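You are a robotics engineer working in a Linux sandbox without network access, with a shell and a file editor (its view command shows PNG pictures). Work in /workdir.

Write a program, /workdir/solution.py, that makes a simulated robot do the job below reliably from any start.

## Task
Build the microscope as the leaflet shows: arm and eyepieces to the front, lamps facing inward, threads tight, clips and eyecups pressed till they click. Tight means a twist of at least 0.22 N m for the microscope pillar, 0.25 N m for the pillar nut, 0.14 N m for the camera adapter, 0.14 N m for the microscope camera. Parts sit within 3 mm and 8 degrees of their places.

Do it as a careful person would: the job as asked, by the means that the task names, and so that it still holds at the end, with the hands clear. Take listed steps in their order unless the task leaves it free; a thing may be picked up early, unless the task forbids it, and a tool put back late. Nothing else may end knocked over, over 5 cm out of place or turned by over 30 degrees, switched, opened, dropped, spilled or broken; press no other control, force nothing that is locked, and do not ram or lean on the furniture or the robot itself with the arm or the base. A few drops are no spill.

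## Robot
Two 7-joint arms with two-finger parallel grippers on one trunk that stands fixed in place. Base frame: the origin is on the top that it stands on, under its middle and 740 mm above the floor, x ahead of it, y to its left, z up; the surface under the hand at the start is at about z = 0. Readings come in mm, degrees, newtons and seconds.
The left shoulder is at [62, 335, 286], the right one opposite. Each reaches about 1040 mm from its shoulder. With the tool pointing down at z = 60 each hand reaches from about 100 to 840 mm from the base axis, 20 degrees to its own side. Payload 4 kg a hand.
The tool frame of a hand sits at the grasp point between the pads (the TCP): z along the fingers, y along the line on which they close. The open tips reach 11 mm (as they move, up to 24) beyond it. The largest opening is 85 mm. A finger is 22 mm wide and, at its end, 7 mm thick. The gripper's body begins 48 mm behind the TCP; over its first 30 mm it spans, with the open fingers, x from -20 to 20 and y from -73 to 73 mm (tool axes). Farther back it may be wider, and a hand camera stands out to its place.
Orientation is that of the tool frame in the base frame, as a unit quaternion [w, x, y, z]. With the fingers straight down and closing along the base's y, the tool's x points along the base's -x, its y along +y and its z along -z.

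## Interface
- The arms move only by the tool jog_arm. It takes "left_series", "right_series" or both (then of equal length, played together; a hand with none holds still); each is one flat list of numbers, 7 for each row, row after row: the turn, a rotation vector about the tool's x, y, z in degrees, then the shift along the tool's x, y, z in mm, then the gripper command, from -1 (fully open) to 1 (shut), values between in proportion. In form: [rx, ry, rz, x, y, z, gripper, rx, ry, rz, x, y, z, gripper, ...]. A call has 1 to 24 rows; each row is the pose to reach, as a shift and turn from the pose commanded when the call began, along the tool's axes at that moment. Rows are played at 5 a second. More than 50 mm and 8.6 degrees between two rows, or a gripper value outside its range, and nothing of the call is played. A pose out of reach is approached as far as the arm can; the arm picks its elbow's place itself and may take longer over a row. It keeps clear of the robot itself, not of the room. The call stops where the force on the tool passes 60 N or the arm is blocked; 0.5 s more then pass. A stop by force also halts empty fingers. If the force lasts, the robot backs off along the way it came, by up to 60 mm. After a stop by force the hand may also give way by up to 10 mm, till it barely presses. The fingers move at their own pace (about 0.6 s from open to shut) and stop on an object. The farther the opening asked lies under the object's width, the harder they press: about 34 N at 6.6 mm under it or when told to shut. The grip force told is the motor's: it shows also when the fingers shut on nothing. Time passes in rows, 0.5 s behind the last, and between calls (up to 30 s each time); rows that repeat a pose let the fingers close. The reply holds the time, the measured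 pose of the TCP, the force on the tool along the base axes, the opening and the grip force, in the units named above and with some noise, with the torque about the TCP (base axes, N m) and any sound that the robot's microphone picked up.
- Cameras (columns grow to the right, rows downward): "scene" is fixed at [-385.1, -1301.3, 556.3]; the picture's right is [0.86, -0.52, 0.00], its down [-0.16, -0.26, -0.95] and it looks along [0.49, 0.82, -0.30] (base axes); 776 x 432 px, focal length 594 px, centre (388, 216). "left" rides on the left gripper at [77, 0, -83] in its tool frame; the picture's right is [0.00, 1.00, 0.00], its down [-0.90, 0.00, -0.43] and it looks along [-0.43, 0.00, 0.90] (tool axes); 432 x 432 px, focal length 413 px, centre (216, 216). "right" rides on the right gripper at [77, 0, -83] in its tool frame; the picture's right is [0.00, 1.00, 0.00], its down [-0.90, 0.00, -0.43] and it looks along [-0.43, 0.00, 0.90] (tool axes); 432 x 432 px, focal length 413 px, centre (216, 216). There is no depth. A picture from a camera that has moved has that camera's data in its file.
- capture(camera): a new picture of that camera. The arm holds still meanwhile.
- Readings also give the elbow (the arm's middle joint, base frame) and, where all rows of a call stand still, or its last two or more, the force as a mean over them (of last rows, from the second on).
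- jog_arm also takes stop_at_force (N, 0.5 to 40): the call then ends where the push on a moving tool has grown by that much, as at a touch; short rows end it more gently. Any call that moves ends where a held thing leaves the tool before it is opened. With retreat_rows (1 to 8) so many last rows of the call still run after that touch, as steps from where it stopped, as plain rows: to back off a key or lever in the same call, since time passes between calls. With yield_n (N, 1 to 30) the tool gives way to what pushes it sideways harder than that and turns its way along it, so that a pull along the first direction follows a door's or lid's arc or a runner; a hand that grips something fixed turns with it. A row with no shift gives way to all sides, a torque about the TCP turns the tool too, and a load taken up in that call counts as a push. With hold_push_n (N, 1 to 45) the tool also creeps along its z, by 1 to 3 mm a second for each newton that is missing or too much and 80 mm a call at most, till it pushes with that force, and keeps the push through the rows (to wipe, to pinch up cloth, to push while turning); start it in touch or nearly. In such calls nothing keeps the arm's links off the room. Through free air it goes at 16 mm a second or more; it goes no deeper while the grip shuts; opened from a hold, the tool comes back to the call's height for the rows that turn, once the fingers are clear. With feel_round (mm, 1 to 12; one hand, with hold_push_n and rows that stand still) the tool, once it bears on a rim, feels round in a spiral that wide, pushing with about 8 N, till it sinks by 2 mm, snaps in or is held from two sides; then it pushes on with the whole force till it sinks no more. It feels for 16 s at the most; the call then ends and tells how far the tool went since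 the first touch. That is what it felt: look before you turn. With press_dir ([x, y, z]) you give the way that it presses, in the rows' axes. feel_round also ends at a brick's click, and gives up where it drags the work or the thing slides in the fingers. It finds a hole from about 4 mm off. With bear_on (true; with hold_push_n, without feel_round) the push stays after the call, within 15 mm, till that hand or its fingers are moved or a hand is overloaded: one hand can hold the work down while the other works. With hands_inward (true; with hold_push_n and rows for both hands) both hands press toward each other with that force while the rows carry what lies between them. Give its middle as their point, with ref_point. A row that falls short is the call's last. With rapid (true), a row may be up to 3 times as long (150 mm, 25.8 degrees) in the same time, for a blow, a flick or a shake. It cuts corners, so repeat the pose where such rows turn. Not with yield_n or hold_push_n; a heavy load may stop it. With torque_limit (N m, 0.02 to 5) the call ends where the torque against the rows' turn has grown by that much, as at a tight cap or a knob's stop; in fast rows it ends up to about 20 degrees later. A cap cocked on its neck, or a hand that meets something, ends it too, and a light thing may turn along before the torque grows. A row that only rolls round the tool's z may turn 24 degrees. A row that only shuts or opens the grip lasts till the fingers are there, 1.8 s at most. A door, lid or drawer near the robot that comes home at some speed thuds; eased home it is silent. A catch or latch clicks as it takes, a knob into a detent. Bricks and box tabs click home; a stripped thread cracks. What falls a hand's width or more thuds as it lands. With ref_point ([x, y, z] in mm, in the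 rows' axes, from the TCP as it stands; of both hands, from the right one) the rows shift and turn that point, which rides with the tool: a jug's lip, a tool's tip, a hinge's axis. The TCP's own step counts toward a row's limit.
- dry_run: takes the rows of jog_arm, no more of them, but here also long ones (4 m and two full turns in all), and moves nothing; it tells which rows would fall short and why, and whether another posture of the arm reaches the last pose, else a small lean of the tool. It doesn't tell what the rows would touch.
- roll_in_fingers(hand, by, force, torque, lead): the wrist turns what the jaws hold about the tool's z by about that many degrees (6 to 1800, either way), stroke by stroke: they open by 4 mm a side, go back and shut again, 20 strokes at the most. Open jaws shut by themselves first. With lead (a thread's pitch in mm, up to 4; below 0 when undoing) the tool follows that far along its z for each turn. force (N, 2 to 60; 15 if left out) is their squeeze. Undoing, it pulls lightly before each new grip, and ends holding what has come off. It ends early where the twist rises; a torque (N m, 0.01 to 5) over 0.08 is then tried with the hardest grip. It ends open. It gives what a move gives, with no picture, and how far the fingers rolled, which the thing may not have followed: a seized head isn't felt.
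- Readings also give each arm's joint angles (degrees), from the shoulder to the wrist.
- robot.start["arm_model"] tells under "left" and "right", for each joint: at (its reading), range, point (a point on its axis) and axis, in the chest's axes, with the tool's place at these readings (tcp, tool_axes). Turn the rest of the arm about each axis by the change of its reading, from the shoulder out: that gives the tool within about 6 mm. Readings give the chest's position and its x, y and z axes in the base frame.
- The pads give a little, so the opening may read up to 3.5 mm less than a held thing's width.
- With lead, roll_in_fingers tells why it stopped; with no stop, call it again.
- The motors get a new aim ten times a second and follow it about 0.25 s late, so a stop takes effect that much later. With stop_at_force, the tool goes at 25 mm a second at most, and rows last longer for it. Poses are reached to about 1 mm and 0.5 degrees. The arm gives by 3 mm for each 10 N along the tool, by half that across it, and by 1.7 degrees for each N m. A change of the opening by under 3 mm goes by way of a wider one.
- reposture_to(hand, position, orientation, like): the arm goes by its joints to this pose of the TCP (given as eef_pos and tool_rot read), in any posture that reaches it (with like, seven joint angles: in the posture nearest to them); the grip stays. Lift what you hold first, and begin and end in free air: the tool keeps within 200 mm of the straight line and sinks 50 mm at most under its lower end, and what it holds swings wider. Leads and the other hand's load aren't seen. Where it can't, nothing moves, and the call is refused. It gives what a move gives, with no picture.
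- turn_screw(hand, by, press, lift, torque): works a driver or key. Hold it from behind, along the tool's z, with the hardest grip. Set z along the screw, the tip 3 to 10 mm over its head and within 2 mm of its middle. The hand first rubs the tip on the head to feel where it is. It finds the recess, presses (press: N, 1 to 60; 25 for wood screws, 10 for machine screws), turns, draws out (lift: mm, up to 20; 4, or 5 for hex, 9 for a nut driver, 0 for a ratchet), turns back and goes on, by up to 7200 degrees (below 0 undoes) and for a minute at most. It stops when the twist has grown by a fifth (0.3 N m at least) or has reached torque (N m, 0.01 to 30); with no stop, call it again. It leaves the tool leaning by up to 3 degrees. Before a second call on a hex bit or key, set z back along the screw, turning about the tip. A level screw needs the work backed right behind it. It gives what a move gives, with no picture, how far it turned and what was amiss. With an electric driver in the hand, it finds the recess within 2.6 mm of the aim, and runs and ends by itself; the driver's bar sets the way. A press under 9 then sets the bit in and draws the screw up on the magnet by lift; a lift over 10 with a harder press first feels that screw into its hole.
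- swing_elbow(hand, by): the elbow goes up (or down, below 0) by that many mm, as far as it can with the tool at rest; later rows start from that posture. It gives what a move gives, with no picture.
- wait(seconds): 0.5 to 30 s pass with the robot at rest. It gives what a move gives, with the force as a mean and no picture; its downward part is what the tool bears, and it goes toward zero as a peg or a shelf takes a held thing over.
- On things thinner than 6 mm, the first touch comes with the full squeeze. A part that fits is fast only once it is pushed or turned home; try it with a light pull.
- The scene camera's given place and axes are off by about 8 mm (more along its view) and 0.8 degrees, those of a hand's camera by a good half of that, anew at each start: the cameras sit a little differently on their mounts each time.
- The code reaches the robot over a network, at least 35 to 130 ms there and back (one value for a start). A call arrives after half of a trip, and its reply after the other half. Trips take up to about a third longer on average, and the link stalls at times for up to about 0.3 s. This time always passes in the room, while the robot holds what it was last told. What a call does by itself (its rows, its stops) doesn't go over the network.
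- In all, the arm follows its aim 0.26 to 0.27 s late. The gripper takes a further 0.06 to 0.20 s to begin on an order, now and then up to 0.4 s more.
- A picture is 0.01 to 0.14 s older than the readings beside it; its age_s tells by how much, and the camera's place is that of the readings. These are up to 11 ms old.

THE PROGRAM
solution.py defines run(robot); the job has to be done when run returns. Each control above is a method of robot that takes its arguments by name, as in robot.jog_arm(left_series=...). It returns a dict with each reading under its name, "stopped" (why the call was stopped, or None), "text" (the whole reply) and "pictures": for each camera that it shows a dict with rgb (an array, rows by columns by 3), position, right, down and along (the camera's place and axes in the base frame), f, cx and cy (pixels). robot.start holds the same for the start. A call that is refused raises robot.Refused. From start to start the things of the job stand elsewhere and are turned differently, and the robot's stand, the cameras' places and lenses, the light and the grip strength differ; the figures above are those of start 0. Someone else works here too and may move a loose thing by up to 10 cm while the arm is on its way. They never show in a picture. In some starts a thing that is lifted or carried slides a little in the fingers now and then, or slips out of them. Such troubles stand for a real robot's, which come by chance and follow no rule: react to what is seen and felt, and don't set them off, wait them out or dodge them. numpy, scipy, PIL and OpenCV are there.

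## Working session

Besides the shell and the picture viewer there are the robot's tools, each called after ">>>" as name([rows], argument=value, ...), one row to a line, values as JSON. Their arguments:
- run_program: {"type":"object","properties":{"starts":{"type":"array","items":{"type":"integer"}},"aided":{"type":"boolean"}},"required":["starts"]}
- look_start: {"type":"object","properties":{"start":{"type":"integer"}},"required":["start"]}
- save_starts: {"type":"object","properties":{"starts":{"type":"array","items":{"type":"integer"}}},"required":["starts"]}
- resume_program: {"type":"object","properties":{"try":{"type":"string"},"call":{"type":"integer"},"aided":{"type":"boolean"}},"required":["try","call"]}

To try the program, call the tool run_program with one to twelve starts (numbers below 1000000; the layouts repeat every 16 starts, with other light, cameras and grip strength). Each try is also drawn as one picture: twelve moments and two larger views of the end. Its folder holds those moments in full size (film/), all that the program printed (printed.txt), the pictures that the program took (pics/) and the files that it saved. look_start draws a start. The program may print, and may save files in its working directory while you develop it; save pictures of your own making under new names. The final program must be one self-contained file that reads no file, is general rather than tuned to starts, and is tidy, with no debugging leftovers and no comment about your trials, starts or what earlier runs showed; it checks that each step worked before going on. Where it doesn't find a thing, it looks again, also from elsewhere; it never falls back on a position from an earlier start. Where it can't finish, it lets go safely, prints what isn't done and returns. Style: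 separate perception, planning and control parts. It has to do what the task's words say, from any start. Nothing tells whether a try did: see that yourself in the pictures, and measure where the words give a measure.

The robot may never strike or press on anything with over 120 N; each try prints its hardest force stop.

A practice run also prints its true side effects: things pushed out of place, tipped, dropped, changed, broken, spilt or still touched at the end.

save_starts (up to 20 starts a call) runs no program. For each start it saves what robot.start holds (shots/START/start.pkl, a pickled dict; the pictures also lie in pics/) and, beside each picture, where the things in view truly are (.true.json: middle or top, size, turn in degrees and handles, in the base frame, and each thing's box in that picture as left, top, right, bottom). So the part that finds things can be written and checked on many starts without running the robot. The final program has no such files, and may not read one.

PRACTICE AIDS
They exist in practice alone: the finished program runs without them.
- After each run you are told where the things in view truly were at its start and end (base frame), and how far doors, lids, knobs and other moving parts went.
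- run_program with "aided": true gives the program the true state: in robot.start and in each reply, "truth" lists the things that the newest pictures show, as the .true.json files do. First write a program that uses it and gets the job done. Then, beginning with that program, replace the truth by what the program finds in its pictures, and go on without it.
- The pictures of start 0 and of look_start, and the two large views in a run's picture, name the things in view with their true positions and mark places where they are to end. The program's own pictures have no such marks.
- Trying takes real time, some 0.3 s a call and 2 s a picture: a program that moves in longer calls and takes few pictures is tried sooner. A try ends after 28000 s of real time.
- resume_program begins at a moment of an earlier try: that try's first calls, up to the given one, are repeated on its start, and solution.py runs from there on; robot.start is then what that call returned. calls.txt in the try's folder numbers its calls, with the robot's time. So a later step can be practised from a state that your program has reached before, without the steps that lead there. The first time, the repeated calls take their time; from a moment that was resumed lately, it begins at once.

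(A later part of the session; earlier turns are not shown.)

```bash
cd /workdir && cat src/50_planning.py
```

```text
# ======================================================================
# Planning
# ======================================================================

HANGING = turn('x', 180)


class Linkage:
    """What an arm reaches with its elbow up.  A posture is six numbers: the bearing,
    distance and height of the wrist from the shoulder, the tool's lean (two) and its roll."""

    NEAREST, FARTHEST = 252, 729        # the wrist from the shoulder
    OVERHEAD = 100                      # the wrist from the upright line through the shoulder, at the least

    def __init__(self, start, side):
        model = start['arm_model'][side]
        points, axes = np.array(model['point']), np.array(model['axis'])
        self.shoulder = np.r_[points[0, :2], points[1, 2]] + start['chest position']
        self.upper = abs((points[3] - points[1]) @ axes[2])
        self.fore = abs((points[5] - points[3]) @ axes[4])
        self.tool = abs((model['tcp'] - points[5]) @ axes[6])
        self.signs = np.sign(axes[0, 2]) * np.array([1, 0, -1, 0, -1, 0, -1]) + [0, 1, 0, 1, 0, 1, 0]

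    def wrist(self, pose):
        return pose[..., :3, 3] - self.tool * pose[..., :3, 2]

    def posture(self, pose):
        x, y, z = self.wrist(pose) - self.shoulder
        bearing = heading((x, y))
        local = turn('z', -bearing) @ pose
        lean = unit(np.array([local[1, 2], -local[0, 2]])) * angle_between(local[:3, 2], -UP)
        roll = -heading((from_twist(np.r_[0, 0, 0, -lean, 0]) @ local)[:3, 0])
        return np.r_[bearing, np.hypot(x, y), z, lean, roll]

    def pose(self, posture):
        bearing, distance, height, *lean, roll = posture
        return (shift(*self.shoulder) @ turn('z', bearing) @ shift(distance, 0, height)
                @ from_twist([0, 0, 0, *lean, 0]) @ HANGING @ turn('z', roll) @ shift(z=self.tool))

    def within_reach(self, posture):
        """The posture with the wrist drawn in or pushed out as far as it must be."""
        limits = np.sqrt(np.maximum(np.square([self.NEAREST, self.FARTHEST]) - posture[2] ** 2, self.OVERHEAD ** 2))
        return np.r_[posture[0], np.clip(posture[1], *limits), posture[2:]]

    def joints(self, poses):
        """The joint angles (times the signs, as the arm reads them); NaN where the wrist is out of reach."""
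        x, y, z = (self.wrist(poses) - self.shoulder).T
        span = np.sqrt(x * x + y * y + z * z)
        span = np.where((self.NEAREST - 3 < span) & (span < self.FARTHEST + 3), span, np.nan)
        elbow = np.arccos((span ** 2 - self.upper ** 2 - self.fore ** 2) / (2 * self.upper * self.fore))
        lift = np.arccos(z / span) - np.arctan2(self.fore * np.sin(elbow), self.upper + self.fore * np.cos(elbow))
        bearing = np.arctan2(y, x)
        xs, ys, zs = poses[..., 0, :3].T, poses[..., 1, :3].T, poses[..., 2, :3].T
        outward, across = xs * np.cos(bearing) + ys * np.sin(bearing), ys * np.cos(bearing) - xs * np.sin(bearing)
        cos, sin = np.cos(lift + elbow), np.sin(lift + elbow)
        under, along = outward * cos - zs * sin, outward * sin + zs * cos
        twist, bend = np.arctan2(across[2], under[2]), np.arccos(np.clip(along[2], -1, 1))
        roll, flip = np.arctan2(-along[1], along[0]), np.abs(twist) > np.radians(110)
        angles = [bearing, lift, 0 * lift, elbow, twist + np.pi * flip, np.where(flip, -bend, bend), roll + np.pi * flip]
        return wrap(np.degrees(angles))

    def elbow(self, joints):
        return self.shoulder + apply(turn('z', joints[0]) @ turn('y', joints[1]), [0, 0, self.upper])

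    def strain(self, poses):
        """How awkward poses are; infinite where the arm doesn't reach them."""
        bearing, _, _, elbow, twist, bend, roll = self.joints(poses)
        distance = np.linalg.norm((self.wrist(poses) - self.shoulder)[..., :2], axis=-1)
        reached = ((abs(bearing) < 150) & (abs(bend) < 112) & (abs(roll) < 160) & (abs(wrap(twist + roll)) < 165)
                   & (distance > self.OVERHEAD))
        cost = (ramp(elbow, 40, 15) + ramp(elbow, 132, 143) + ramp(abs(roll), 45, 120) + ramp(bend, 25, 0) / 2
                + ramp(abs(bend), 95, 112) + ramp(abs(twist), 30, 100) + ramp(abs(bearing), 90, 140)
                + ramp(distance, 2 * self.OVERHEAD, self.OVERHEAD))
        return np.where(reached, cost, np.inf)


def ramp(value, start, end):
    """A cost that is 0 up to the start, and has grown to 1 at the end."""
    return np.maximum((value - start) / (end - start), 0) ** 2


class Room:
    """The things that a hand must keep clear of, as a cloud of points above the desk.
    With some slack, the hand may brush them by that much."""

    FAR = 30.0

    def __init__(self, clouds, slack=0.0):
        self.points, self.slack = np.vstack(clouds).astype(np.float32), slack
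        self.high = self.points[self.points[:, 2] > 170]

    def around(self, pose, radius=330):
        """The part of the room that matters for work at a pose."""
        close = np.linalg.norm(self.points[:, :2] - pose[:2, 3], axis=1) < radius
        return Room([self.points[close], self.high], self.slack)

    def clearance(self, pose, boxes, desk=True):
        """The least distance from some boxes, which ride on a pose, to the things and to the desk."""
        middles, halves = boxes.mean(2), np.ptp(boxes, axis=2) / 2
        local = (self.points - pose[:3, 3].astype(np.float32)) @ pose[:3, :3].astype(np.float32)
        low, high = boxes[..., 0].min(0) - self.FAR, boxes[..., 1].max(0) + self.FAR
        for axis in (1, 0, 2):
            local = local[(local[:, axis] > low[axis]) & (local[:, axis] < high[axis])]
        result = self.FAR
        if len(local):
            outside = np.abs(local[:, None] - middles) - halves
            distance = np.sqrt(np.square(np.maximum(outside, 0)).sum(2).min()) + min(outside.max(2).min(), 0)
            result = min(result, distance + self.slack)
        if desk:
            result = min(result, (pose[2, 3] + middles @ pose[2, :3] - halves @ np.abs(pose[2, :3])).min())
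        return result

    def blocks_sight(self, eye, target):
        """Whether things stand in the line from a camera to a target."""
        way = unit(eye - target)
        along = (self.points - target) @ way
        return ((along > 70) & (np.square(self.points - target).sum(1) - along ** 2 < 15 ** 2)).any()

    def arm_clearance(self, linkage, pose):
        """The least distance from the links between the gripper and the elbow."""
        joints = linkage.joints(pose)
        if np.isnan(joints[1]):
            return -np.inf
        chain = [apply(pose, [0, 0, -220]), linkage.wrist(pose), linkage.elbow(joints)]
        result = min(chain[0][2], chain[1][2])
        for a, b in zip(chain, chain[1:]):
            share = np.clip((self.high - a) @ (b - a) / ((b - a) @ (b - a)), 0, 1)
            result = np.linalg.norm(self.high - a - share[:, None] * (b - a), axis=1).min(initial=result)
        return result - 55


def arm_cloud(linkage, pose):
    """Points round the links of an arm that holds its tool at a pose."""
    chain = [linkage.shoulder, linkage.elbow(linkage.joints(pose)), linkage.wrist(pose), pose[:3, 3]]
    spine = np.vstack([np.linspace(a, b, 12) for a, b in zip(chain, chain[1:])])
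    return (spine[:, None] + 75 * unit(np.array(list(itertools.product((-1, 0, 1), repeat=3)), float))).reshape(-1, 3)


def swept_back(boxes, distance):
    """The room that some boxes take as they come in along their z."""
    boxes = boxes.copy()
    boxes[:, 2, 0] -= distance
    return boxes


def load_box(mesh, pose):
    """The bounds of a held part in the tool frame."""
    points = apply(pose, mesh.cloud)
    return np.c_[points.min(0), points.max(0)][None]


def camera_pose(target, distance, azimuth, slant):
    """A camera that looks down at a target from one side."""
    return shift(*target) @ turn('z', azimuth) @ turn('y', slant) @ shift(z=distance) @ HANGING @ turn('z', 90)


STAND_OFF = 80.0      # a hand looks at a part from this far back, and comes in from there
TILTS = (0, 15, -15, 25, -25, 35, -35, 45, -45, 55, -55, 70, -70, 90, -90)
SIDES = ('left', 'right')


@dataclass(eq=False)
class Grasp:
    """The fingers on a part, tilted from the axis of a grip; a shallow grasp suits a part that lies on its side.
    The pose is the tool's, in the part's frame."""
    grip: Grip
    azimuth: float
    tilt: float
    shallow: bool = False

    def __post_init__(self):
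        grip = self.grip
        sin, cos = np.sin(np.radians(abs(self.tilt))), np.cos(np.radians(self.tilt))
        self.depth = max(22 * cos - 11 * max(1 - abs(self.tilt) / 40, 0), 8)
        if self.shallow:
            self.depth = min(self.depth, grip.width / 2 + grip.room - 2)
        corner, slope = 22 * cos - self.depth, sin / max(cos, 1e-6)
        lowest = grip.floor - max(corner - grip.shoulder, 0) * slope
        start = lowest + max(corner, 0) * slope
        self.length = min(grip.top - start, 38 / max(cos, 1e-6), 22 / max(sin, 1e-6))
        frame = turn(*grip.turned) @ shift(grip.centre) @ turn('z', self.azimuth)
        self.contact = apply(frame, [0, 0, start + self.length / 2])
        tip = shift(np.sign(self.tilt) * (corner - 11 * cos), 0, lowest + 11 * sin) @ turn('y', self.tilt) @ HANGING
        self.pose = frame @ tip @ shift(z=-fingertip_reach(grip.width))

    def opening(self, gape=10):
        return min(self.grip.width + gape, 85)

    def fits(self, own):
        """Whether the fingers hold the part, and the hand comes in clear of the rest of it."""
        return (self.length > 2.5 and own.clearance(self.pose, hand_boxes(self.grip.width), desk=False) > -1.5
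                and own.clearance(self.pose, swept_back(hand_boxes(self.opening()), STAND_OFF), desk=False) > 0.4)


@lru_cache(maxsize=4)
def possible_grasps(kind, grips):
    """The grasps that some grips allow on a kind of part."""
    own, families, drawbacks = Room([MESHES[kind].cloud]), [], []
    for (rank, grip), tilt, shallow in itertools.product(enumerate(grips), TILTS, (False, True)):
        if shallow and (abs(tilt) < 30 or Grasp(grip, 0, tilt).depth == Grasp(grip, 0, tilt, True).depth):
            continue
        grasps = [Grasp(grip, azimuth, tilt, shallow) for azimuth in grip.azimuths]
        for family in [[grasp] for grasp in grasps] if SYMMETRY[kind] == 360 else [grasps]:
            if family[0].fits(own):
                families.append(family)
                shortness = ramp(family[0].length, min(grip.top - grip.floor, 10), 2.5)
                drawbacks.append(min(rank, 2) * 0.75 + 2 * shortness + 8 * grip.thin)
    return GraspSet(kind, families, drawbacks)


class GraspSet:
    """Families of grasps on a kind of part.  Those of one family differ by a turn after which
    the part looks the same, so that it may be taken with one and left with another."""

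    def __init__(self, kind, families, drawbacks):
        self.kind, self.drawbacks = kind, np.array(drawbacks)
        self.grasps = [grasp for family in families for grasp in family]
        self.bounds = np.cumsum([0, *map(len, families)])
        self.poses = np.array([grasp.pose for grasp in self.grasps])
        self.levers = np.array([(MESHES[kind].mass_centre - grasp.contact) / max(grasp.length, 8) for grasp in self.grasps])
        boxes = {family[0].grip: hand_boxes(family[0].grip.width) for family in families}
        boxes = np.array([boxes[grasp.grip] for grasp in self.grasps])
        self.middles, self.halves = boxes.mean(3), np.ptp(boxes, axis=3) / 2

    def heights(self, tools):
        """How high each box of the hand is, for the tool's pose in each grasp."""
        rows = tools[:, None, 2]
        return rows[..., 3] + (self.middles * rows[..., :3] - self.halves * np.abs(rows[..., :3])).sum(2)


@dataclass(eq=False)
class Station:
    """A part's pose where it is taken or left, the way by which it leaves or comes, the height of
    the surface under it, and the cost of using that place.  A thread is worked along its axis.
    The sweep is how far the hand is to turn the part there, clockwise."""
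    pose: np.ndarray
    way: np.ndarray
    floor: float = 0.0
    fee: float = 0.0
    threaded: bool = False
    part: Part = None
    sweep: float = 0.0

    def swept(self, tool, share=1.0):
        return self.pose @ turn('z', -share * self.sweep) @ inverse(self.pose) @ tool


def station_of(part):
    return Station(part.pose, 40 * UP, min(part.cloud[:, 2].min(), 20), part=part)


@dataclass
class Berth:
    """A hand at a station: its grasp, and how wide the fingers may open there."""
    station: Station
    grasp: Grasp
    opening: float

    @property
    def tool(self):
        return self.station.pose @ self.grasp.pose

    def distance_from(self, body):
        return Room([body.cloud]).clearance(self.tool, swept_back(hand_boxes(self.opening), STAND_OFF), desk=False)


@dataclass
class Transfer:
    """How a hand takes a part and where it leaves it."""
    side: str
    start: Berth
    end: Berth
    cost: float

    @property
    def goal(self):
        return self.end.tool @ inverse(self.start.grasp.pose)


class Site:
    """What each grasp costs at a station, for each hand.  The costs are guessed
    from the arms' reach, and checked against the things round about on demand."""

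    GUESS = 0.7

    def __init__(self, planner, grasps, station, rooms):
        self.planner, self.grasps, self.station, self.rooms = planner, grasps, station, rooms
        self.tools = tools = station.pose @ grasps.poses
        heights = grasps.heights(tools) - station.floor
        lean = np.degrees(np.arccos(np.clip(-tools[:, :3, 2] @ unit(station.way), -1, 1)))
        torque = (np.cross(grasps.levers @ station.pose[:3, :3].T, WEIGHTS[grasps.kind] * UP) * tools[:, :3, 1]).sum(1)
        shared = self.GUESS + lean / 60 + 2 * ramp(np.abs(torque) / (0.27 * planner.strength), 0.2, 0.9)
        usable = (heights[:, :4].min(1) > 0.5) & (heights[:, 4:].min(1) > 2.5) & (lean < (1 if station.threaded else 100))
        self.costs = np.full((len(SIDES), len(tools)), np.inf)
        for costs, side in zip(self.costs, SIDES):
            strains = [planner.linkages[side].strain(poses) for poses in self.stages(tools[usable])]
            costs[usable] = shared[usable] + np.max(strains, axis=0)
        for side, tool, penalty in planner.shunned:
            alike = (tools[:, :3, :3] * tool[:3, :3]).sum((1, 2)) > 2.85
            self.costs[SIDES.index(side), alike & (np.linalg.norm(tools[:, :3, 3] - tool[:3, 3], axis=1) < 12)] += penalty
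        self.openings = np.zeros(self.costs.shape)
        self.table = np.minimum.reduceat(self.costs, grasps.bounds[:-1], axis=1)

    def stages(self, tool):
        return tool, tool @ shift(z=-STAND_OFF), self.station.swept(shift(*self.station.way) @ tool)

    @cached_property
    def surroundings(self):
        return [self.rooms[side].around(self.station.pose) for side in SIDES]

    def berth(self, hand, family):
        """The best berth of a family, after as many checks as it takes to know it."""
        first, last = self.grasps.bounds[family:family + 2]
        while True:
            best = first + self.costs[hand, first:last].argmin()
            self.table[hand, family] = self.costs[hand, best]
            if self.openings[hand, best] or self.costs[hand, best] == np.inf:
                return Berth(self.station, self.grasps.grasps[best], self.openings[hand, best])
            cost, self.openings[hand, best] = self.check(hand, self.grasps.grasps[best], self.tools[best])
            self.costs[hand, best] += cost - self.GUESS

    def check(self, hand, grasp, tool):
        """The cost of the tight spots as the hand comes in open and moves the part along its way, and the opening."""
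        room, station, way, shut = self.surroundings[hand], self.station, self.station.way, hand_boxes(grasp.grip.width)
        for gape, cost in ((10, 0.0), (6, 1.0), (3.5, 3.0)):
            opened = hand_boxes(grasp.opening(gape))
            tips = room.clearance(tool, np.vstack([swept_back(opened[:4], STAND_OFF), shut[:2]]))
            rest = room.clearance(tool, swept_back(opened[4:], STAND_OFF)) if tips > -3 else -9
            if not -3.5 < min(tips - 0.5, rest - 2.5) <= 0:
                break
        for share in np.linspace(0, 1, int(np.linalg.norm(way) // 30 + abs(station.sweep) // 8) + 2)[1:]:
            moved = station.swept(shift(*way * share) @ tool, share)
            rest = min(rest, room.clearance(moved, shut[2:])) if rest > 2.5 else 0
        linkage = self.planner.linkages[SIDES[hand]]
        links = min(room.arm_clearance(linkage, pose) for pose in self.stages(tool)) if rest > 2.5 and tips > 0.5 else 0
        cost += 2 * ramp(rest, 16, 2.5) + ramp(tips, 6, 0) / 2 + ramp(links, 60, 10)
        return cost if links > 10 else np.inf, grasp.opening(gape)


def cheapest_chain(sources, stops, targets, drawbacks):
    """The cost and the legs of the best way from a source to a target, by up to three stops, as the
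    sites' tables have it.  A leg holds the site it starts from, the one it ends at, a hand and a family."""
    ends, best = stops + targets, (np.inf, [])
    tables, fees = np.array([site.table.ravel() for site in ends]), np.array([site.station.fee for site in ends])
    leaving, chains = np.array([site.table.ravel() + site.station.fee for site in sources]), [[] for _ in sources]
    for starts in [sources, *[stops] * 3 * bool(stops)]:
        origins = leaving.argmin(0)
        arriving = leaving.min(0) + np.tile(drawbacks, len(SIDES)) + tables
        costs = arriving.min(1) + fees
        chains = [chains[origins[column]] + [(starts[origins[column]], end, *divmod(column, len(drawbacks)))]
                  for end, column in zip(ends, arriving.argmin(1))]
        last = len(stops) + costs[len(stops):].argmin()
        best = min(best, (costs[last], chains[last]), key=lambda entry: entry[0])
        leaving = (costs[:, None] + tables)[:len(stops)]
        if leaving.min(initial=np.inf) + tables[len(stops):].min() >= best[0]:
            break
    return best


class Planner:
    """Chooses grasps, and places to look from."""

    DEAREST = 32.0

    def __init__(self, linkages, mounts):
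        self.linkages, self.mounts = linkages, mounts
        self.strength = 17.0
        self.shunned = []       # a hand, a pose of its tool that has given trouble, and the cost of trying it again

    def transfer(self, kind, source, stops, targets, rooms):
        """The first transfer on the best way for a part from a source to one of the targets,
        if need be by stops where it is put down and taken anew."""
        grasps = possible_grasps(kind, GRIPS[kind])
        sources, stops, targets = ([Site(self, grasps, station, rooms) for station in stations]
                                   for stations in ([source], stops, targets))
        while targets:
            cost, legs = cheapest_chain(sources, stops, targets, grasps.drawbacks)
            if cost > self.DEAREST:
                break
            visits = [(site, hand, family) for *sites, hand, family in legs for site in sites]
            if all(self.confirms(*visit) for visit in [visits[0], *visits[:0:-1]]):
                start, end, hand, family = legs[0]
                return Transfer(SIDES[hand], start.berth(hand, family), end.berth(hand, family), cost)
        return None

    @staticmethod
    def confirms(site, hand, family):
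        guess = site.table[hand, family]
        site.berth(hand, family)
        return site.table[hand, family] <= guess

    def delivery(self, kind, side, grasp, stations, rooms):
        """The best berth at one of some stations for a hand that has its grasp already, or None."""
        hand, grasps = SIDES.index(side), GraspSet(kind, [[grasp]], [0])
        sites = [Site(self, grasps, station, rooms) for station in stations]
        while sites:
            site = min(sites, key=lambda site: site.table[hand, 0] + site.station.fee)
            if site.table[hand, 0] == np.inf:
                break
            if self.confirms(site, hand, 0):
                return site.berth(hand, 0)
        return None

    def hold(self, station, grips, rooms):
        """The best way to take hold of a part that stays where it is."""
        site = Site(self, possible_grasps(station.part.kind, grips), station, rooms)
        while True:
            costs = site.table + site.grasps.drawbacks
            hand, family = np.unravel_index(costs.argmin(), costs.shape)
            if costs.min() > self.DEAREST:
                return None
            if self.confirms(site, hand, family):
                return Transfer(SIDES[hand], site.berth(hand, family), site.berth(hand, family), costs.min())

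    def viewpoint(self, side, room, target, distance, slant, roll, earlier=()):
        """The cost and the tool's pose of a look at a target, as near to a roll of the wrist as may be,
        and not from the same place as earlier views."""
        linkage = self.linkages[side]
        azimuth = heading(target[:2] - linkage.shoulder[:2]) + roll
        variants = list(itertools.product((0, -20, 20, -45, 45, -70, 70), (1, 0.9, 1.15), (0, -15, 15, -35, 30)))
        cameras = np.array([camera_pose(target, distance * share, azimuth + extra, slant + more) for extra, share, more in variants])
        tools = cameras @ inverse(self.mounts[side])
        costs = linkage.strain(tools) + np.abs(np.array(variants) - [0, 1, 0]) @ [1 / 100, 2, 1 / 20]
        for view in earlier:
            costs += 1.2 * (np.linalg.norm(cameras[:, :3, 3] - view.eye, axis=1) < 0.2 * distance)
        best = np.inf, None
        for cost, camera, tool in sorted(zip(costs, cameras, tools), key=lambda option: option[0]):
            if cost >= min(best[0], 4):
                break
            if min(room.clearance(tool, hand_boxes(85)), room.arm_clearance(linkage, tool)) > 20:
                best = min(best, (cost + 2 * room.blocks_sight(camera[:3, 3], target), tool), key=lambda option: option[0])
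        return best


class Router:
    """Finds a way for a hand, as poses, that passes over the things between a start and a goal."""

    def __init__(self, linkage, room, boxes, start, goal):
        self.linkage, self.room, self.boxes, self.start, self.goal = linkage, room, boxes, start, goal
        self.ends = [(pose[:3, 3], room.clearance(pose, boxes) - 2) for pose in (start, goal)]
        self.margin = None

    def find(self, loaded):
        first, last = self.linkage.posture(self.start), self.linkage.posture(self.goal)
        for self.margin in (25, 12, 5):
            way = loaded and self.margin > 20 and self.low_first(first, last) or self.along(first, last)
            for height in np.arange(max(self.start[2, 3], self.goal[2, 3]), 620, 45):
                way = way or self.over(first, last, height)
            if way:
                return [self.start, *way[1:-1], self.goal]
        return None

    def low_first(self, first, last):
        """Low over the desk, where a part would not fall far, and up to a high goal only near it."""
        for rise, share in itertools.product((35, 70, 105), (0.8, 0.65, 0.5, 0.35)):
            if self.goal[2, 3] > self.start[2, 3] + rise + 60:
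                near_goal = first + share * (last - first)
                corners = [np.r_[posture[:2], height, posture[3:]] for posture, height in
                           ((first, first[2] + rise), (near_goal, first[2] + rise), (near_goal, last[2]))]
                way = self.along(first, *corners, last)
                if way:
                    return way
        return None

    def over(self, first, last, height):
        """Up to a height, across at it, if need be with the arm drawn in or stretched, and down."""
        a, up = self.climb(first, height - self.start[2, 3])
        b, down = self.climb(last, height - self.goal[2, 3]) if up else (None, None)
        if down:
            for distance in (None, min(a[1], b[1]), max(a[1], b[1])):
                bends = [np.r_[end[0], distance, end[2:]] for end in (a, b) if distance]
                across = self.along(a, *bends, b)
                if across:
                    return up + across + down[::-1]
        return None

    def climb(self, posture, rise):
        """The posture reached and the way up to it: straight, or after a step aside where things are close."""
        steps = [(0, 0), (0, 60), (9, 0), (-9, 0), (0, -60), (9, 60), (-9, 60)]
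        for step in steps[:1 if self.margin > 20 else None]:
            aside = posture + np.r_[step, min(rise, 30), 0, 0, 0]
            top = posture + np.r_[step, rise, 0, 0, 0]
            way = self.along(posture, aside, top)
            if way:
                return top, way
        return None, None

    def along(self, *postures):
        """The poses on straight lines through some postures, or None if one isn't clear."""
        poses = []
        for a, b in zip(postures, postures[1:]):
            size = np.abs(b - a) * [0.017 * max(a[1], b[1]), 1, 1, 6, 6, 2]
            poses += [self.linkage.pose(self.linkage.within_reach(posture))
                      for posture in np.linspace(a, b, int(np.linalg.norm(size) // 20) + 2)]
        return poses if all(map(self.clear, poses[::4] + poses)) else None

    def clear(self, pose):
        wanted = min(self.margin, *(room + 0.1 * np.linalg.norm(pose[:3, 3] - end) for end, room in self.ends))
        return self.room.clearance(pose, self.boxes) > wanted and self.room.arm_clearance(self.linkage, pose) > min(wanted, 10)
```

```bash
cd /workdir && cat src/36_finding.py | sed -n 1,330p
```

```text
@dataclass(eq=False)
class Part(Body):
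    kind: str
    quality: float = 0.0

    @property
    def lean(self):
        return angle_between(self.pose[:3, 2], UP)

    @property
    def plumb(self):
        """Whether it stands square on what bears it, so that its height and its lean are known."""
        return self.lean < 0.5

    @property
    def plausibility(self):
        """The quality, with a preference for large and for upright parts."""
        return self.quality * self.mesh.radius ** 0.1 * (1 - self.lean / 800)


def usual_pose(kind):
    """How a part stands when it is laid out: in its rack or on the desk."""
    return {'disc': shift(z=12), 'clip': shift(z=6.3), 'lamp': shift(z=3.3) @ turn('y', 3)}.get(kind, np.eye(4))


@lru_cache(maxsize=None)
def resting_poses(kind):
    """The ways in which a part may lie on a flat surface."""
    mesh, poses = MESHES[kind], []
    sideways = [(1, 0, 0)] if SYMMETRY[kind] < 360 else [(0, 1, 0), (0, -1, 0), (1, 0, 0), (-1, 0, 0)]
    for down in [(0, 0, -1), *sideways, (0, 0, 1)]:
        pose = mesh.toppled(np.array(down, float))
        if all(angle_between(pose[2, :3], known[2, :3]) > 20 for known in poses):
            poses.append(shift(*-apply(pose, mesh.mass_centre)[:2]) @ pose)
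    return poses[:{'base': 1, 'sleeve': 2, 'collar': 2, 'lamp': 3}.get(kind)]


class Grid:
    """Square cells between two corners of the desk."""

    CELL = 3.0

    def __init__(self, low, high):
        self.low = np.array(low, float)
        self.shape = tuple(np.ceil((high - self.low)[::-1] / self.CELL).astype(int))

    def slices(self, views, images, known, z):
        """For each view, the window of the grid that it covers at a height, and what its image holds there
        where no known thing is in the way."""
        for view, image in zip(views, images):
            corners = view.on_plane([[0, 0], [0, 1], [1, 0], [1, 1]] * view.size, z)[:, :2]
            cells = np.clip((corners - self.low) / self.CELL, 0, self.shape[::-1]).astype(int)
            (left, top), (right, bottom) = cells.min(0), cells.max(0)
            if left < right and top < bottom and view.eye[2] > z + 40:
                origin = np.r_[self.low + self.CELL * np.array([left, top]), z]
                lens = np.array([[view.focal, 0, view.centre[0]], [0, view.focal, view.centre[1]], [0, 0, 1]])
                warp = lens @ view.pose[:3, :3].T @ np.c_[self.CELL * np.eye(3)[:, :2], origin - view.eye]
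                shown = cv2.copyTo(image, (view.background(known)[1] < z + 4).astype(np.uint8))
                yield np.s_[top:bottom, left:right], cv2.warpPerspective(
                    shown, warp, (int(right - left), int(bottom - top)), flags=cv2.INTER_LINEAR | cv2.WARP_INVERSE_MAP)

    def places(self, mask):
        return self.low + self.CELL * np.argwhere(mask)[:, ::-1]

    def footprints(self, bodies, margin=0):
        """The cells under some bodies."""
        mask = np.zeros(self.shape, np.uint8)
        for body in bodies:
            cells = np.rint((body.cloud[:, :2] - self.low) / self.CELL).astype(np.int32)
            cv2.fillConvexPoly(mask, cv2.convexHull(cells), 1)
        return cv2.distanceTransform(1 - mask, cv2.DIST_L2, 3) <= margin / self.CELL


class Clutter(Grid):
    """The things in some views that aren't known: how high they may be, and the cells that they cover.
    The views vote, since a thing may look like the desk from some sides."""

    LAYER, LAYERS = 10, 29
    FRONT = 110         # what shows before this line is the robot's stand, or the floor

    def __init__(self, views, low, high, known):
        super().__init__(low, high)
        images = [self.strange_pixels(view, known) for view in views]
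        shares = []
        for layer in range(self.LAYERS):
            votes = np.ones((*self.shape, 3), np.float32)
            for window, values in self.slices(views, images, known, layer * self.LAYER):
                votes[window] += values
            shares.append(votes[..., 1] / votes[..., 2])
            if layer == 0:
                strange, seen = votes[..., 0] > 0.7 * votes[..., 2], votes[..., 2] > 200
        foreign = seen & ~self.footprints(known, 12)
        bulky = morphed(foreign & (shares[0] > 0.45), cv2.MORPH_OPEN, 2)
        balance = np.cumsum(np.array(shares) - 0.75, axis=0)
        self.heights = ((balance.argmax(0) + 1) * self.LAYER * (bulky & (balance.max(0) > 0))).astype(np.float32)
        self.covered = morphed(bulky | strange & foreign, cv2.MORPH_CLOSE, 22) | ~seen

    @staticmethod
    def strange_pixels(view, known):
        """Three masks: the pixels that nothing known explains, the large patches of them, and all pixels."""
        clear, heights = view.background(known)
        strange = (clear < 128) & (heights == 0)
        patches = morphed(morphed(strange, cv2.MORPH_OPEN, 4), cv2.MORPH_CLOSE, 20)
        return 255 * np.dstack([strange, patches, np.ones_like(strange)]).astype(np.uint8)

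    def points(self, trimmed_near=()):
        """Points on the things.  Near some bodies, their sides are taken to slope as a card's on its stand."""
        slopes = 2 * (cv2.distanceTransform((self.heights > 0).astype(np.uint8), cv2.DIST_L2, 3) * self.CELL - 12)
        heights = np.where(self.footprints(trimmed_near, 150), np.minimum(self.heights, slopes), self.heights)
        lowest = cv2.erode(heights, np.ones((7, 7), np.uint8))
        sparse = np.zeros(self.shape, bool)
        sparse[::3, ::3] = True
        points = np.vstack([np.insert(self.places(sparse & (heights >= z) & (lowest < z + self.LAYER)), 2, z, axis=1)
                            for z in self.LAYER * np.arange(1, self.LAYERS + 1)])
        return points[points[:, 0] > self.FRONT]


def morphed(mask, operation, radius):
    brush = cv2.getStructuringElement(cv2.MORPH_ELLIPSE, (2 * radius + 1,) * 2)
    return cv2.morphologyEx(mask.astype(np.uint8), operation, brush) > 0


class Volume(Grid):
    """What some views show at each point of a grid over the desk: the mean likeness to each material,
    and in the last plane whether any of them sees through that point to the desk or to a known thing."""

    LAYER, LAYERS = 5.0, 50

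    def __init__(self, views, low, high, known):
        super().__init__(low, high)
        self.planes = np.zeros((self.LAYERS, WOOD + 1, *self.shape), np.uint8)
        clears = [view.background(known)[0] for view in views]
        images = [np.dstack([view.likeness[..., :WOOD], np.full_like(clear, 255), clear]) for view, clear in zip(views, clears)]
        for layer, planes in enumerate(self.planes):
            total, clear = np.zeros((*self.shape, WOOD + 1), np.uint16), planes[-1]
            for window, values in self.slices(views, images, known, layer * self.LAYER):
                total[window] += values[..., :-1]
                clear[window] = np.maximum(clear[window], values[..., -1])
            planes[:WOOD] = (total[..., :-1] * (255 / np.maximum(total[..., -1:], 330, dtype=np.float32))).transpose(2, 0, 1)

    def mean_over(self, points, channel=-1):
        """For each place of the grid, the mean of a plane at points that lie so far from it."""
        cells = np.rint(points / [self.CELL, self.CELL, self.LAYER]).astype(int)
        rows, columns = self.shape
        total = np.zeros(self.shape, np.uint16)
        for u, v, layer in cells:
            if abs(u) < columns and abs(v) < rows and layer < self.LAYERS:
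                total[max(-v, 0):rows - max(v, 0), max(-u, 0):columns - max(u, 0)] += \
                    self.planes[layer, channel, max(v, 0):rows - max(-v, 0), max(u, 0):columns - max(-u, 0)]
        return total * np.float32(1 / 255 / len(points))

    def candidates(self, kind, rest, allowed, count=15):
        """The likeliest poses on the allowed cells, with their scores, of a part that lies as in the given pose."""
        patches, shell, core = probes(MESHES[kind], rest)
        strictness = np.clip(120 / (np.ptp(shell[:, 2]) + 5), 1, 6)     # a tall part hides what is round it
        period = SYMMETRY[kind] if rest[2, 2] ** 2 > 0.999 else 360
        yaws = np.linspace(0, period, int(np.radians(period) * np.abs(shell[:, :2]).max() / 7) + 1, endpoint=False)
        best, best_yaw = np.zeros((2, 2, *self.shape), np.float32)
        for yaw in yaws:
            turned, half = turn('z', yaw), int(yaw // 180)
            score = self.mean_over(apply(turned, shell)) ** strictness * (1 - 0.8 * self.mean_over(apply(turned, core)))
            for material, points in patches:
                score *= self.mean_over(apply(turned, points), material) ** (1 / len(patches))
            best_yaw[half, score > best[half]] = yaw
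            best[half] = np.maximum(best[half], score * allowed)
        found = []
        while len(found) < count and best.max() > 0.03:
            half, v, u = peak = np.unravel_index(best.argmax(), best.shape)
            found.append((best[peak], shift(*self.low + self.CELL * np.array([u, v])) @ turn('z', best_yaw[peak]) @ rest))
            cv2.circle(best[half], (int(u), int(v)), 5, 0, -1)
        return found


def probes(mesh, pose):
    """Patches of points on the top of a solid with their materials, points in the air round it, and points in it."""
    points, faces = mesh.scatter(2000)
    points, normals = apply(pose, points), mesh.normals[faces] @ pose[:3, :3].T
    materials, plan = mesh.materials[faces], cKDTree(points[:, :2])
    cover = np.array([points[close, 2].max() for close in plan.query_ball_point(points[:, :2], 2)])
    order = np.argsort(-points[:, 2])
    highest = order[np.unique(np.floor(points[order, :2] / 2), axis=0, return_index=True)[1]]
    top = np.isin(np.arange(len(points)), highest) & (normals[:, 2] > -0.1) & (cover < points[:, 2] + 4)
    upper = points[:, 2] > points[top, 2].max() - 25
    patches = [(material, points[top & (materials == material) & (upper == high)])
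               for material in set(materials) for high in (True, False)]
    patches = [(material, thinned(patch, 30)) for material, patch in patches if len(patch) > 0.08 * top.sum()]
    free = np.all([plan.query((points + distance * normals)[:, :2])[0] > 3.5 for distance in (5.5, 25)], axis=0)
    shell = points + 5.5 * normals
    return patches, thinned(shell[free & (shell[:, 2] > points[:, 2].min())], 70), thinned(points[top] - 2 * UP, 30)


def thinned(items, count):
    return items[np.random.default_rng(0).permutation(len(items))[:count]]


def pixel_index(pixels):
    return tuple(np.rint(pixels).astype(int).T[::-1])


def near(bodies, body, distance=200):
    """The other bodies within a distance of one."""
    return [other for other in bodies if other is not body
            and np.linalg.norm(other.middle[:2] - body.middle[:2]) < distance + other.mesh.radius]


def colour_match(body, views, known):
    """The share of a body's surface that has the right colour in the views."""
    points, faces = body.mesh.scatter(400)
    points, normals = apply(body.pose, points), body.mesh.normals[faces] @ body.pose[:3, :3].T
    right, total = 0.0, 1e-6
    for view in views:
        pixels, _ = view.project(points)
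        weights = (unit(view.eye - points) * normals).sum(1) * view.inside(pixels)
        shown = np.flatnonzero(weights > 0.2)
        shown = shown[~view.hidden(points[shown], [body, *near(known, body), *view.own_parts])]
        materials = body.mesh.materials[faces[shown]]
        likeness = view.likeness[pixel_index(pixels[shown])] / 255
        match = likeness[np.arange(len(shown)), materials]
        mirrored = np.where(materials == CHROME, likeness[:, WOOD] * (normals[shown, 2] < 0.6), 0)
        right += weights[shown] @ np.maximum(match, mirrored)
        total += weights[shown].sum()
    return right / total


def contour_match(body, views, known):
    """The share of a body's contour that lies on edges of the views, and the share with the background beside it."""
    sums = np.full(3, 1e-6)
    for view in views:
        outline = Outline(body, view, near(known, body), 3)
        if len(outline.index):
            beside = outline.pixels + 3.5 * outline.normals
            behind = view.eye + view.rays(beside) * (outline.depths + 2 * body.mesh.radius)[:, None]
            weights = outline.weights * outline.rim * ~view.hidden(behind, [body, *view.own_parts])
            fitness = outline.nearest(np.zeros(len(weights)), 1.2)[1]
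            sums += weights.sum(), weights @ fitness, weights @ view.background(known)[0][pixel_index(beside)] / 255
    return sums[1:] / max(sums[0], 40)


def views_of(body, views, known=(), count=4):
    """The views that show a body best."""
    top = np.r_[body.middle[:2], body.cloud[:, 2].max()]

    def shows(view):
        pixel, depth = view.project(body.middle)
        return depth > 60 and view.inside(pixel, 8) and not view.hidden(top[None], view.own_parts + near(known, body))[0]

    def distance(view):
        pixel, depth = view.project(body.middle)
        return depth * (1 + (np.abs(pixel - view.centre).max() / view.centre[0]) ** 4)

    return sorted(filter(shows, views), key=distance)[:count]


def examine(kind, pose, views, known, freedom=1.0):
    """Fits a part near a pose and judges how well it explains the views.
    The freedom tells how far its height and its lean may still be off."""
    part = Part(MESHES[kind], pose, kind)
    views, others = views_of(part, views, known), near(known, part)
    turning = 250 / part.mesh.radius if SYMMETRY[kind] or 5 < part.lean < 175 else 0
    freedom *= not part.plumb
    if kind == 'lamp' and part.lean < 10:
        others.append(Body(SOCKET, level_pose(pose)))
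    for _ in range(2 if views else 0):
        fit = fit_pose(part, views, [2.5, 2.5, 1.5 * freedom, 2.5 * freedom, 2.5 * freedom, turning], others)
        moved, part.pose = gap(part.pose, fit.pose), fit.pose
        edged, free = contour_match(part, views, known)
        part.quality = np.sqrt(fit.support * edged * free * colour_match(part, views, known))
        part.quality *= 1 - min(3 * sunk_share(part, others), 0.6)
        if part.quality < 0.2 or (moved[0] < 3 and moved[1] < turning + 1):
            break
    part.pose = shift(z=max(-part.cloud[:, 2].min(), 0)) @ part.pose
    return part


def polished(part, views, known):
    """The part fitted on, free to lean on other things, for as long as that explains the views better."""
    best = part
    for _ in range(4):
        part = examine(part.kind, part.pose @ turn('x', 0.6 * part.plumb), views, known, freedom=2.5)
        if part.quality > best.quality + (0.08 if best.plumb else 0.01):
            best = part
        elif part.quality < best.quality + 0.01:
            break
    return best


def grounded(part, views, known):
    """The pose of a part as it can rest: flat on the desk if nothing is near it, or else let down on what is under it."""
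    points = part.cloud
    below = np.vstack([[[0, 0, -99]], *(other.cloud for other in near(known, part, part.mesh.radius))])
    if cKDTree(below).query(points)[0].min() > 6:
        rest = part.mesh.toppled(-part.pose[2, :3])
        tilt = Rotation.align_vectors([UP], [part.pose[:3, :3] @ rest[2, :3]])[0].as_matrix()
        flat = Body(part.mesh, make_pose(tilt @ part.pose[:3, :3], rest[:3, 3]))
        starts = [shift(*(part.middle - flat.middle)[:2] + offset) @ flat.pose for offset in [(0, 0), *ring(3, 4)]]
        flat = max((examine(part.kind, pose, views, known, freedom=0.15) for pose in starts), key=lambda part: part.quality)
        if flat.quality > 0.7 * part.quality:
            return flat.pose
    columns = cKDTree(below[:, :2]).query_ball_point(points[:, :2], 2.5)
    gaps = [z - below[column, 2][below[column, 2] < z + 3].max(initial=0) for z, column in zip(points[:, 2], columns)]
    return shift(z=-np.clip(min(gaps), 0, 5)) @ part.pose


def sunk_share(part, others):
    """The share of a part that would be in the desk or in other things."""
    points = thinned(part.cloud, 300)
    sunk = points[:, 2] < -2.5
    for other in near(others, part, part.mesh.radius):
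        sunk |= other.mesh.depths(apply(inverse(other.pose), points)) > 2.5
    return sunk.mean()


def overlap(part, other):
    """Whether two parts claim much of the same room."""
    small, large = sorted((part.cloud, other.cloud), key=len)
    return (cKDTree(large).query(small, distance_upper_bound=3)[0] < 3).mean() > 0.4


class Relief:
    """The heights of the things round a place, up to a ceiling, and the edges in some views that none of them
    explains.  It serves to find a part that has fallen on to things of its own colour."""

    CELL, SIZE = 2.0, 400
    TILTS = np.array([turn('z', yaw) @ turn('y', lean) @ turn('z', -yaw)
                      for lean in (0, 9, 18, 27) for yaw in range(0, 360 if lean else 1, 45)])

    def __init__(self, views, known, centre, reach, ceiling):
        self.views, self.known, self.low = views, known, centre[:2] - self.CELL * self.SIZE / 2
```

```bash
cd /workdir && cat src/36_finding.py | sed -n 330,580p
```

```text
        self.views, self.known, self.low = views, known, centre[:2] - self.CELL * self.SIZE / 2
        points = np.vstack([body.cloud for body in known])
        points = points[points[:, 2] < ceiling]
        heights = np.zeros((self.SIZE, self.SIZE), np.float32)
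        np.maximum.at(heights, self.cells(points), points[:, 2])
        self.heights = cv2.erode(cv2.dilate(heights, np.ones((3, 3))), np.ones((4, 4)))
        places = centre[:2] + np.mgrid[-reach:reach:4, -reach:reach:4].reshape(2, -1).T
        places = np.c_[places, self.heights[self.cells(places)]]
        self.places = places[places[:, 2] > 15]
        self.unexplained = [self.unexplained_edges(view) for view in views]

    def cells(self, points):
        return tuple(np.moveaxis(np.clip((points[..., :2] - self.low) / self.CELL, 0, self.SIZE - 1).astype(int), -1, 0))

    def unexplained_edges(self, view):
        steepness = sum(np.square(slope).sum(2) for slope in np.gradient(view.smooth, axis=(0, 1)))
        plain = np.ones(steepness.shape, np.uint8)
        for body in self.known + view.own_parts:
            flat = body.mesh in (MESHES[kind] for kind in ('base', 'disc', 'arm', 'zoom', 'head'))
            pixels = Outline(body, view, most=2000).pixels if flat else view.project(body.cloud)[0]
            for u, v in pixels[view.inside(pixels, -12)]:
                cv2.circle(plain, (round(u), round(v)), 12 if body in view.own_parts else 4, 0, -1)
        return np.sqrt(blur(plain * steepness / (steepness + 200), 2.5))

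    def strangeness(self, points):
        """How near points are to unexplained edges, in all the views."""
        pixels = [np.clip(view.project(points)[0], 0, view.size - 1) for view in self.views]
        return np.mean([image[pixel_index(shown)].T for image, shown in zip(self.unexplained, pixels)], axis=0)

    def draped(self, mesh, rest, places):
        """The poses in which a part sinks lowest at some places, if it may tilt from the way it lies on a plane."""
        poses = self.TILTS @ make_pose(rest[:3, :3], np.zeros(3)) @ shift(*-mesh.mass_centre)
        points = places[:, None, None] + [apply(pose, thinned(mesh.cloud, 120)) for pose in poses]
        lifts = (self.heights[self.cells(points)] - points[..., 2]).max(2)
        best = (lifts + 3 * np.sqrt(1 - self.TILTS[:, 2, 2])).argmin(1)
        return [shift(*place + lift[index] * UP) @ poses[index] for place, lift, index in zip(places, lifts, best)]

    def guesses(self, kind, count):
        """The poses of a fallen part that best account for the unexplained edges."""
        mesh, poses = MESHES[kind], []
        marks = thinned(mesh.edge_samples[0], 60)
        for rest, yaw in itertools.product(resting_poses(kind), range(0, 360, 10)):
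            if not yaw or SYMMETRY[kind] or rest[2, 2] ** 2 < 0.999:
                points = self.places[:, None] + apply(turn('z', yaw) @ rest, marks[:20])
                rough = np.maximum(self.strangeness(points), self.strangeness(points + 10 * UP)).mean(1)
                poses += self.draped(mesh, turn('z', yaw) @ rest, self.places[np.argsort(-rough)[:40]])
        scores = self.strangeness(np.array([apply(pose, marks) for pose in poses])).mean(1)
        return [poses[index] for index in np.argsort(-scores)[:count]]

    def merit(self, part):
        """How well a part explains the views, and edges in them that nothing else does."""
        points = np.vstack([part.middle, *(Outline(part, view, self.known).points for view in self.views)])
        return part.quality * self.strangeness(points).mean()

    def find(self, kind):
        """A part of a kind that lies here, or None."""
        parts = sorted((examine(kind, pose, self.views, self.known) for pose in self.guesses(kind, 40)), key=self.merit)
        best = max((polished(part, self.views, self.known) for part in parts[-5:]), key=self.merit)
        log('relief', kind, best.middle, best.lean, best.quality, self.merit(best), keep=(best, *self.views))  #DEV
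        return best if self.merit(best) > 0.21 and best.quality > Desk.POSSIBLE else None


def find_racks(parts, views):
    """The racks, found from the parts that stand in them."""
    lamps, discs, clips = ([part.pose for part in parts if part.kind == kind and part.lean < 8 and part.pose[2, 3] > least]
                           for kind, least in (('lamp', 1.5), ('disc', 8), ('clip', 5)))
    guesses = [[Body(LAMP_RACK, level_pose(lamp) @ shift(y=-y)) for lamp in lamps for y in SOCKETS],
               [Body(DISC_RACK, shift(*disc[:2, 3]) @ turn('z', heading(clip[:2, 3] - disc[:2, 3]) - heading(post)))
                for disc in discs for clip in clips for post in POSTS
                if abs(np.linalg.norm(clip[:2, 3] - disc[:2, 3]) - np.hypot(*post)) < 5]]
    racks = []
    for bodies in filter(None, guesses):
        fits = [fit_pose(body, views_of(body, views), [1, 1, 0, 0, 0, 1.5], near(parts, body), body.pose) for body in bodies]
        racks.append(Body(bodies[0].mesh, max(fits, key=lambda fit: fit.support).pose))
    return racks


class Desk:
    """What is known of the desk: the parts, loose or built, the things that stay, and the clutter."""

    LOW, HIGH = np.array([-60, -1050]), np.array([760, 500])
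    SURE, LIKELY, POSSIBLE = 0.58, 0.48, 0.36       # how well a part must explain the views

    def __init__(self, shoulders):
        self.fixtures = [Body(MAST, np.eye(4)), *(Body(PEDESTAL, shift(*shoulder[:2])) for shoulder in shoulders)]
        self.racks, self.parts, self.built = [], [], {}
        self.held = None
        self.lost, self.mistakes, self.doubted, self.base_in_doubt = [], [], [], False
        self.clutter = self.least_clutter = self.bumps = np.zeros((0, 3))
        self.covered = np.zeros((0, 2))

    def things(self, without=()):
        return [body for body in self.fixtures + self.racks + self.parts if body not in (*without, self.held)]

    def loose(self):
        return [part for part in self.parts if part not in self.built.values() and part is not self.held]

    def missing(self):
        wanted = Counter(['base', *(step.kind for step in STEPS)])
        return wanted - Counter(part.kind for part in self.parts)

    def take_stock(self, views):
        """Finds the parts, their racks and the clutter in views of the whole desk."""
        for least, tries in ((self.SURE, 8), (self.LIKELY, 30)):
            self.search(views, self.LOW, self.HIGH, least, tries)
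        self.racks += [rack for rack in find_racks(self.loose(), views) if all(rack.mesh is not old.mesh for old in self.racks)]
        for part in self.loose():
            places = self.rack_places(part.kind)
            if places and min(gap(part.pose, place)[0] for place in places) > 6:
                self.parts.remove(part)
        self.search(views, self.LOW, self.HIGH, self.POSSIBLE, 50, fallen=True)
        clutter = Clutter(views, self.LOW, self.HIGH, self.things())
        self.clutter, self.least_clutter = clutter.points(), clutter.points(self.parts)
        self.covered = clutter.places(clutter.covered)

    def search_near(self, views, place, reach, hints=()):
        """Looks for the missing parts round a place, also where they were believed to be."""
        low, high = np.maximum(place[:2] - reach, self.LOW), np.minimum(place[:2] + reach, self.HIGH)
        if not hints:
            self.search(views, low, high, self.SURE + 0.05, 6)
        least = self.LIKELY if len(views) < 2 else self.POSSIBLE - 0.1 * any(map(self.shows_poorly, hints))
        self.search(views, low, high, least, 30, fallen=True, hints=hints)

    def search_on_top(self, views, place, reach, ceiling):
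        """Looks for the missing parts on what is built round a place, up to a height."""
        relief = Relief(views, self.things(), place, reach, ceiling)
        for kind in self.missing() if len(views) > 1 else ():
            part = relief.find(kind)
            if part and not any(overlap(part, other) for other in self.loose() + self.mistakes):
                self.parts.append(part)

    def search(self, views, low, high, least, tries, fallen=False, hints=()):
        """Adds the missing parts that show between two corners of the desk."""
        missing, known = self.missing(), self.things()
        if not missing:
            return
        volume, pool = Volume(views, low, high, known), []
        for kind, count in missing.items():
            found, good = [], []
            for pose in [hint.pose for hint in hints if hint.kind == kind] + self.rack_places(kind) \
                    + self.guesses(volume, kind, fallen)[:tries]:
                found.append(examine(kind, pose, views, known))
                if found[-1].quality > 0.62 and not any(overlap(found[-1], part) for part in good):
                    good.append(found[-1])
                if len(good) == count and not fallen:
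                    break
            found.sort(key=lambda part: -part.quality)
            pool += [polished(part, views, known) if fallen and rank < 4 * count and part.quality > 0.15 else part
                     for rank, part in enumerate(found)]
        for part in sorted(pool, key=lambda part: -part.plausibility):
            rivals = self.loose() + [other for other in [*self.built.values(), *self.mistakes] if other.kind == part.kind]
            if (part.quality > least + 0.12 * (part.kind == 'clip') and self.missing()[part.kind]
                    and not any(overlap(part, other) for other in near(rivals, part, 100))):
                self.parts.append(part)
                if part.kind == 'base':
                    self.built['base'] = part
                elif hints and not part.plumb:
                    part.pose = grounded(part, views, known)

    def racks_of(self, kind):
        return [rack for rack in self.racks if rack.mesh is {'lamp': LAMP_RACK, 'clip': DISC_RACK}.get(kind)]

    def rack_places(self, kind):
        """The poses that a part may have in its rack."""
        places = [shift(y=y) for y in SOCKETS] if kind == 'lamp' else \
            [shift(*post) @ turn('z', yaw) for post in POSTS for yaw in range(0, 360, 20)]
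        return [rack.pose @ place @ usual_pose(kind) for rack in self.racks_of(kind) for place in places]

    def guesses(self, volume, kind, fallen):
        """Poses at which a part may be, the likeliest first."""
        base, racks = [self.built['base']] if 'base' in self.built else [], self.racks_of(kind)
        on_base = volume.footprints(base)
        free = ~volume.footprints([part for part in self.things() if isinstance(part, Part) and part not in base
                                   and part.cloud[:, 2].min() < 60 and part.kind != 'disc'] + self.fixtures[1:])
        options = [] if racks else [(usual_pose(kind), free & ~on_base, 1)]
        if fallen:
            regions = (0, ~on_base, 1), (20, on_base, 1), (0, volume.footprints(racks, 45) & ~on_base, 3)
            options += [(shift(z=z) @ pose, free & cells, weight) for pose in resting_poses(kind)
                        for z, cells, weight in regions if cells.any()]
        found = []
        for rest, allowed, weight in options:
            for score, pose in volume.candidates(kind, rest, allowed, 15 if fallen else 30):
                centre = apply(pose, MESHES[kind].mass_centre)
                raised = any(over(rack, centre) for rack in self.racks) and not np.allclose(rest, usual_pose(kind))
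                found.append((score * weight, shift(z=3 if raised else 0) @ pose))
        return [pose for _, pose in sorted(found, key=lambda entry: -entry[0])]

    def review(self, views, wanted=None):
        """Checks the loose parts that the views show well, and forgets those that aren't there any more."""
        for part in self.loose():
            known = self.things([part])
            showing = [view for view in views_of(part, views, known) if part is wanted or shows_well(view, part, known)]
            if showing:
                seen = examine(part.kind, part.pose, showing, known, freedom=0.4)
                strict, lenient = (0.33, 0.2) if part is wanted else (0.2, 0.0)
                if seen.quality < (lenient if self.shows_poorly(part) else strict):
                    self.doubted.append(part.middle)
                    self.forget(part)
                elif part is wanted or gap(seen.pose, part.pose)[0] > 3 and seen.quality > self.LIKELY:
                    part.pose, part.quality = seen.pose, seen.quality

    def shows_poorly(self, part):
        """Whether a part was doubted before at the place where it has now been found again."""
        return any(np.linalg.norm(part.middle - place) < 10 for place in self.doubted)

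    def forget(self, part):
        self.parts.remove(part)
        self.lost.append(part.middle)

    def move_built(self, name, pose):
        """Notes a new pose of a built part, and of all that is built on it."""
        change = pose @ inverse(self.built[name].pose)
        moved = {name}
        for step in STEPS:
            if step.onto in moved and step.name in self.built:
                moved.add(step.name)
        for other in moved:
            self.built[other].pose = change @ self.built[other].pose

    def free_places(self, radius):
        """Places with nothing but the bare desk within a radius."""
        taken = cKDTree(np.vstack([self.covered, *(body.cloud[:, :2] for body in self.things())]))
        grid = np.mgrid[90:600:30, -800:400:30].reshape(2, -1).T.astype(float)
        return grid[taken.query(grid)[0] > radius]

    def places_near(self, wish, radius, keep_off):
        """Free places for a thing with a radius, well apart and away from some points, first those near a wish."""
        places = []
        for margin, count in ((55, 5), (25, 9)):
            for place in sorted(self.free_places(radius + margin), key=lambda place: np.linalg.norm(place - wish[:2])):
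                if (len(places) < count and all(np.linalg.norm(place - other) > 80 for other in places)
                        and all(np.linalg.norm(place - point[:2]) > radius + 110 for point in keep_off)):
                    places.append(place)
        return places

    def back_wall(self):
        """Points that bound the room behind the parts, which the cameras don't look at."""
        x = max([590, *(part.middle[0] for part in self.parts if part is not self.held)]) + 75
        return np.mgrid[x:x + 1, -1100:800:30, 0:720:30].reshape(3, -1).T


def over(body, point):
    local = apply(inverse(body.pose), point)
    return (local[:2] > body.mesh.low[:2]).all() and (local[:2] < body.mesh.high[:2]).all()


def shows_well(view, body, known):
    """Whether a view shows most of a body, and from above."""
    points = thinned(body.cloud, 60)
    shown = view.inside(view.project(points)[0], 6) & ~view.hidden(points, view.own_parts + near(known, body))
    return shown.mean() > 0.8 and angle_between(view.eye - body.middle, UP) < 48
```

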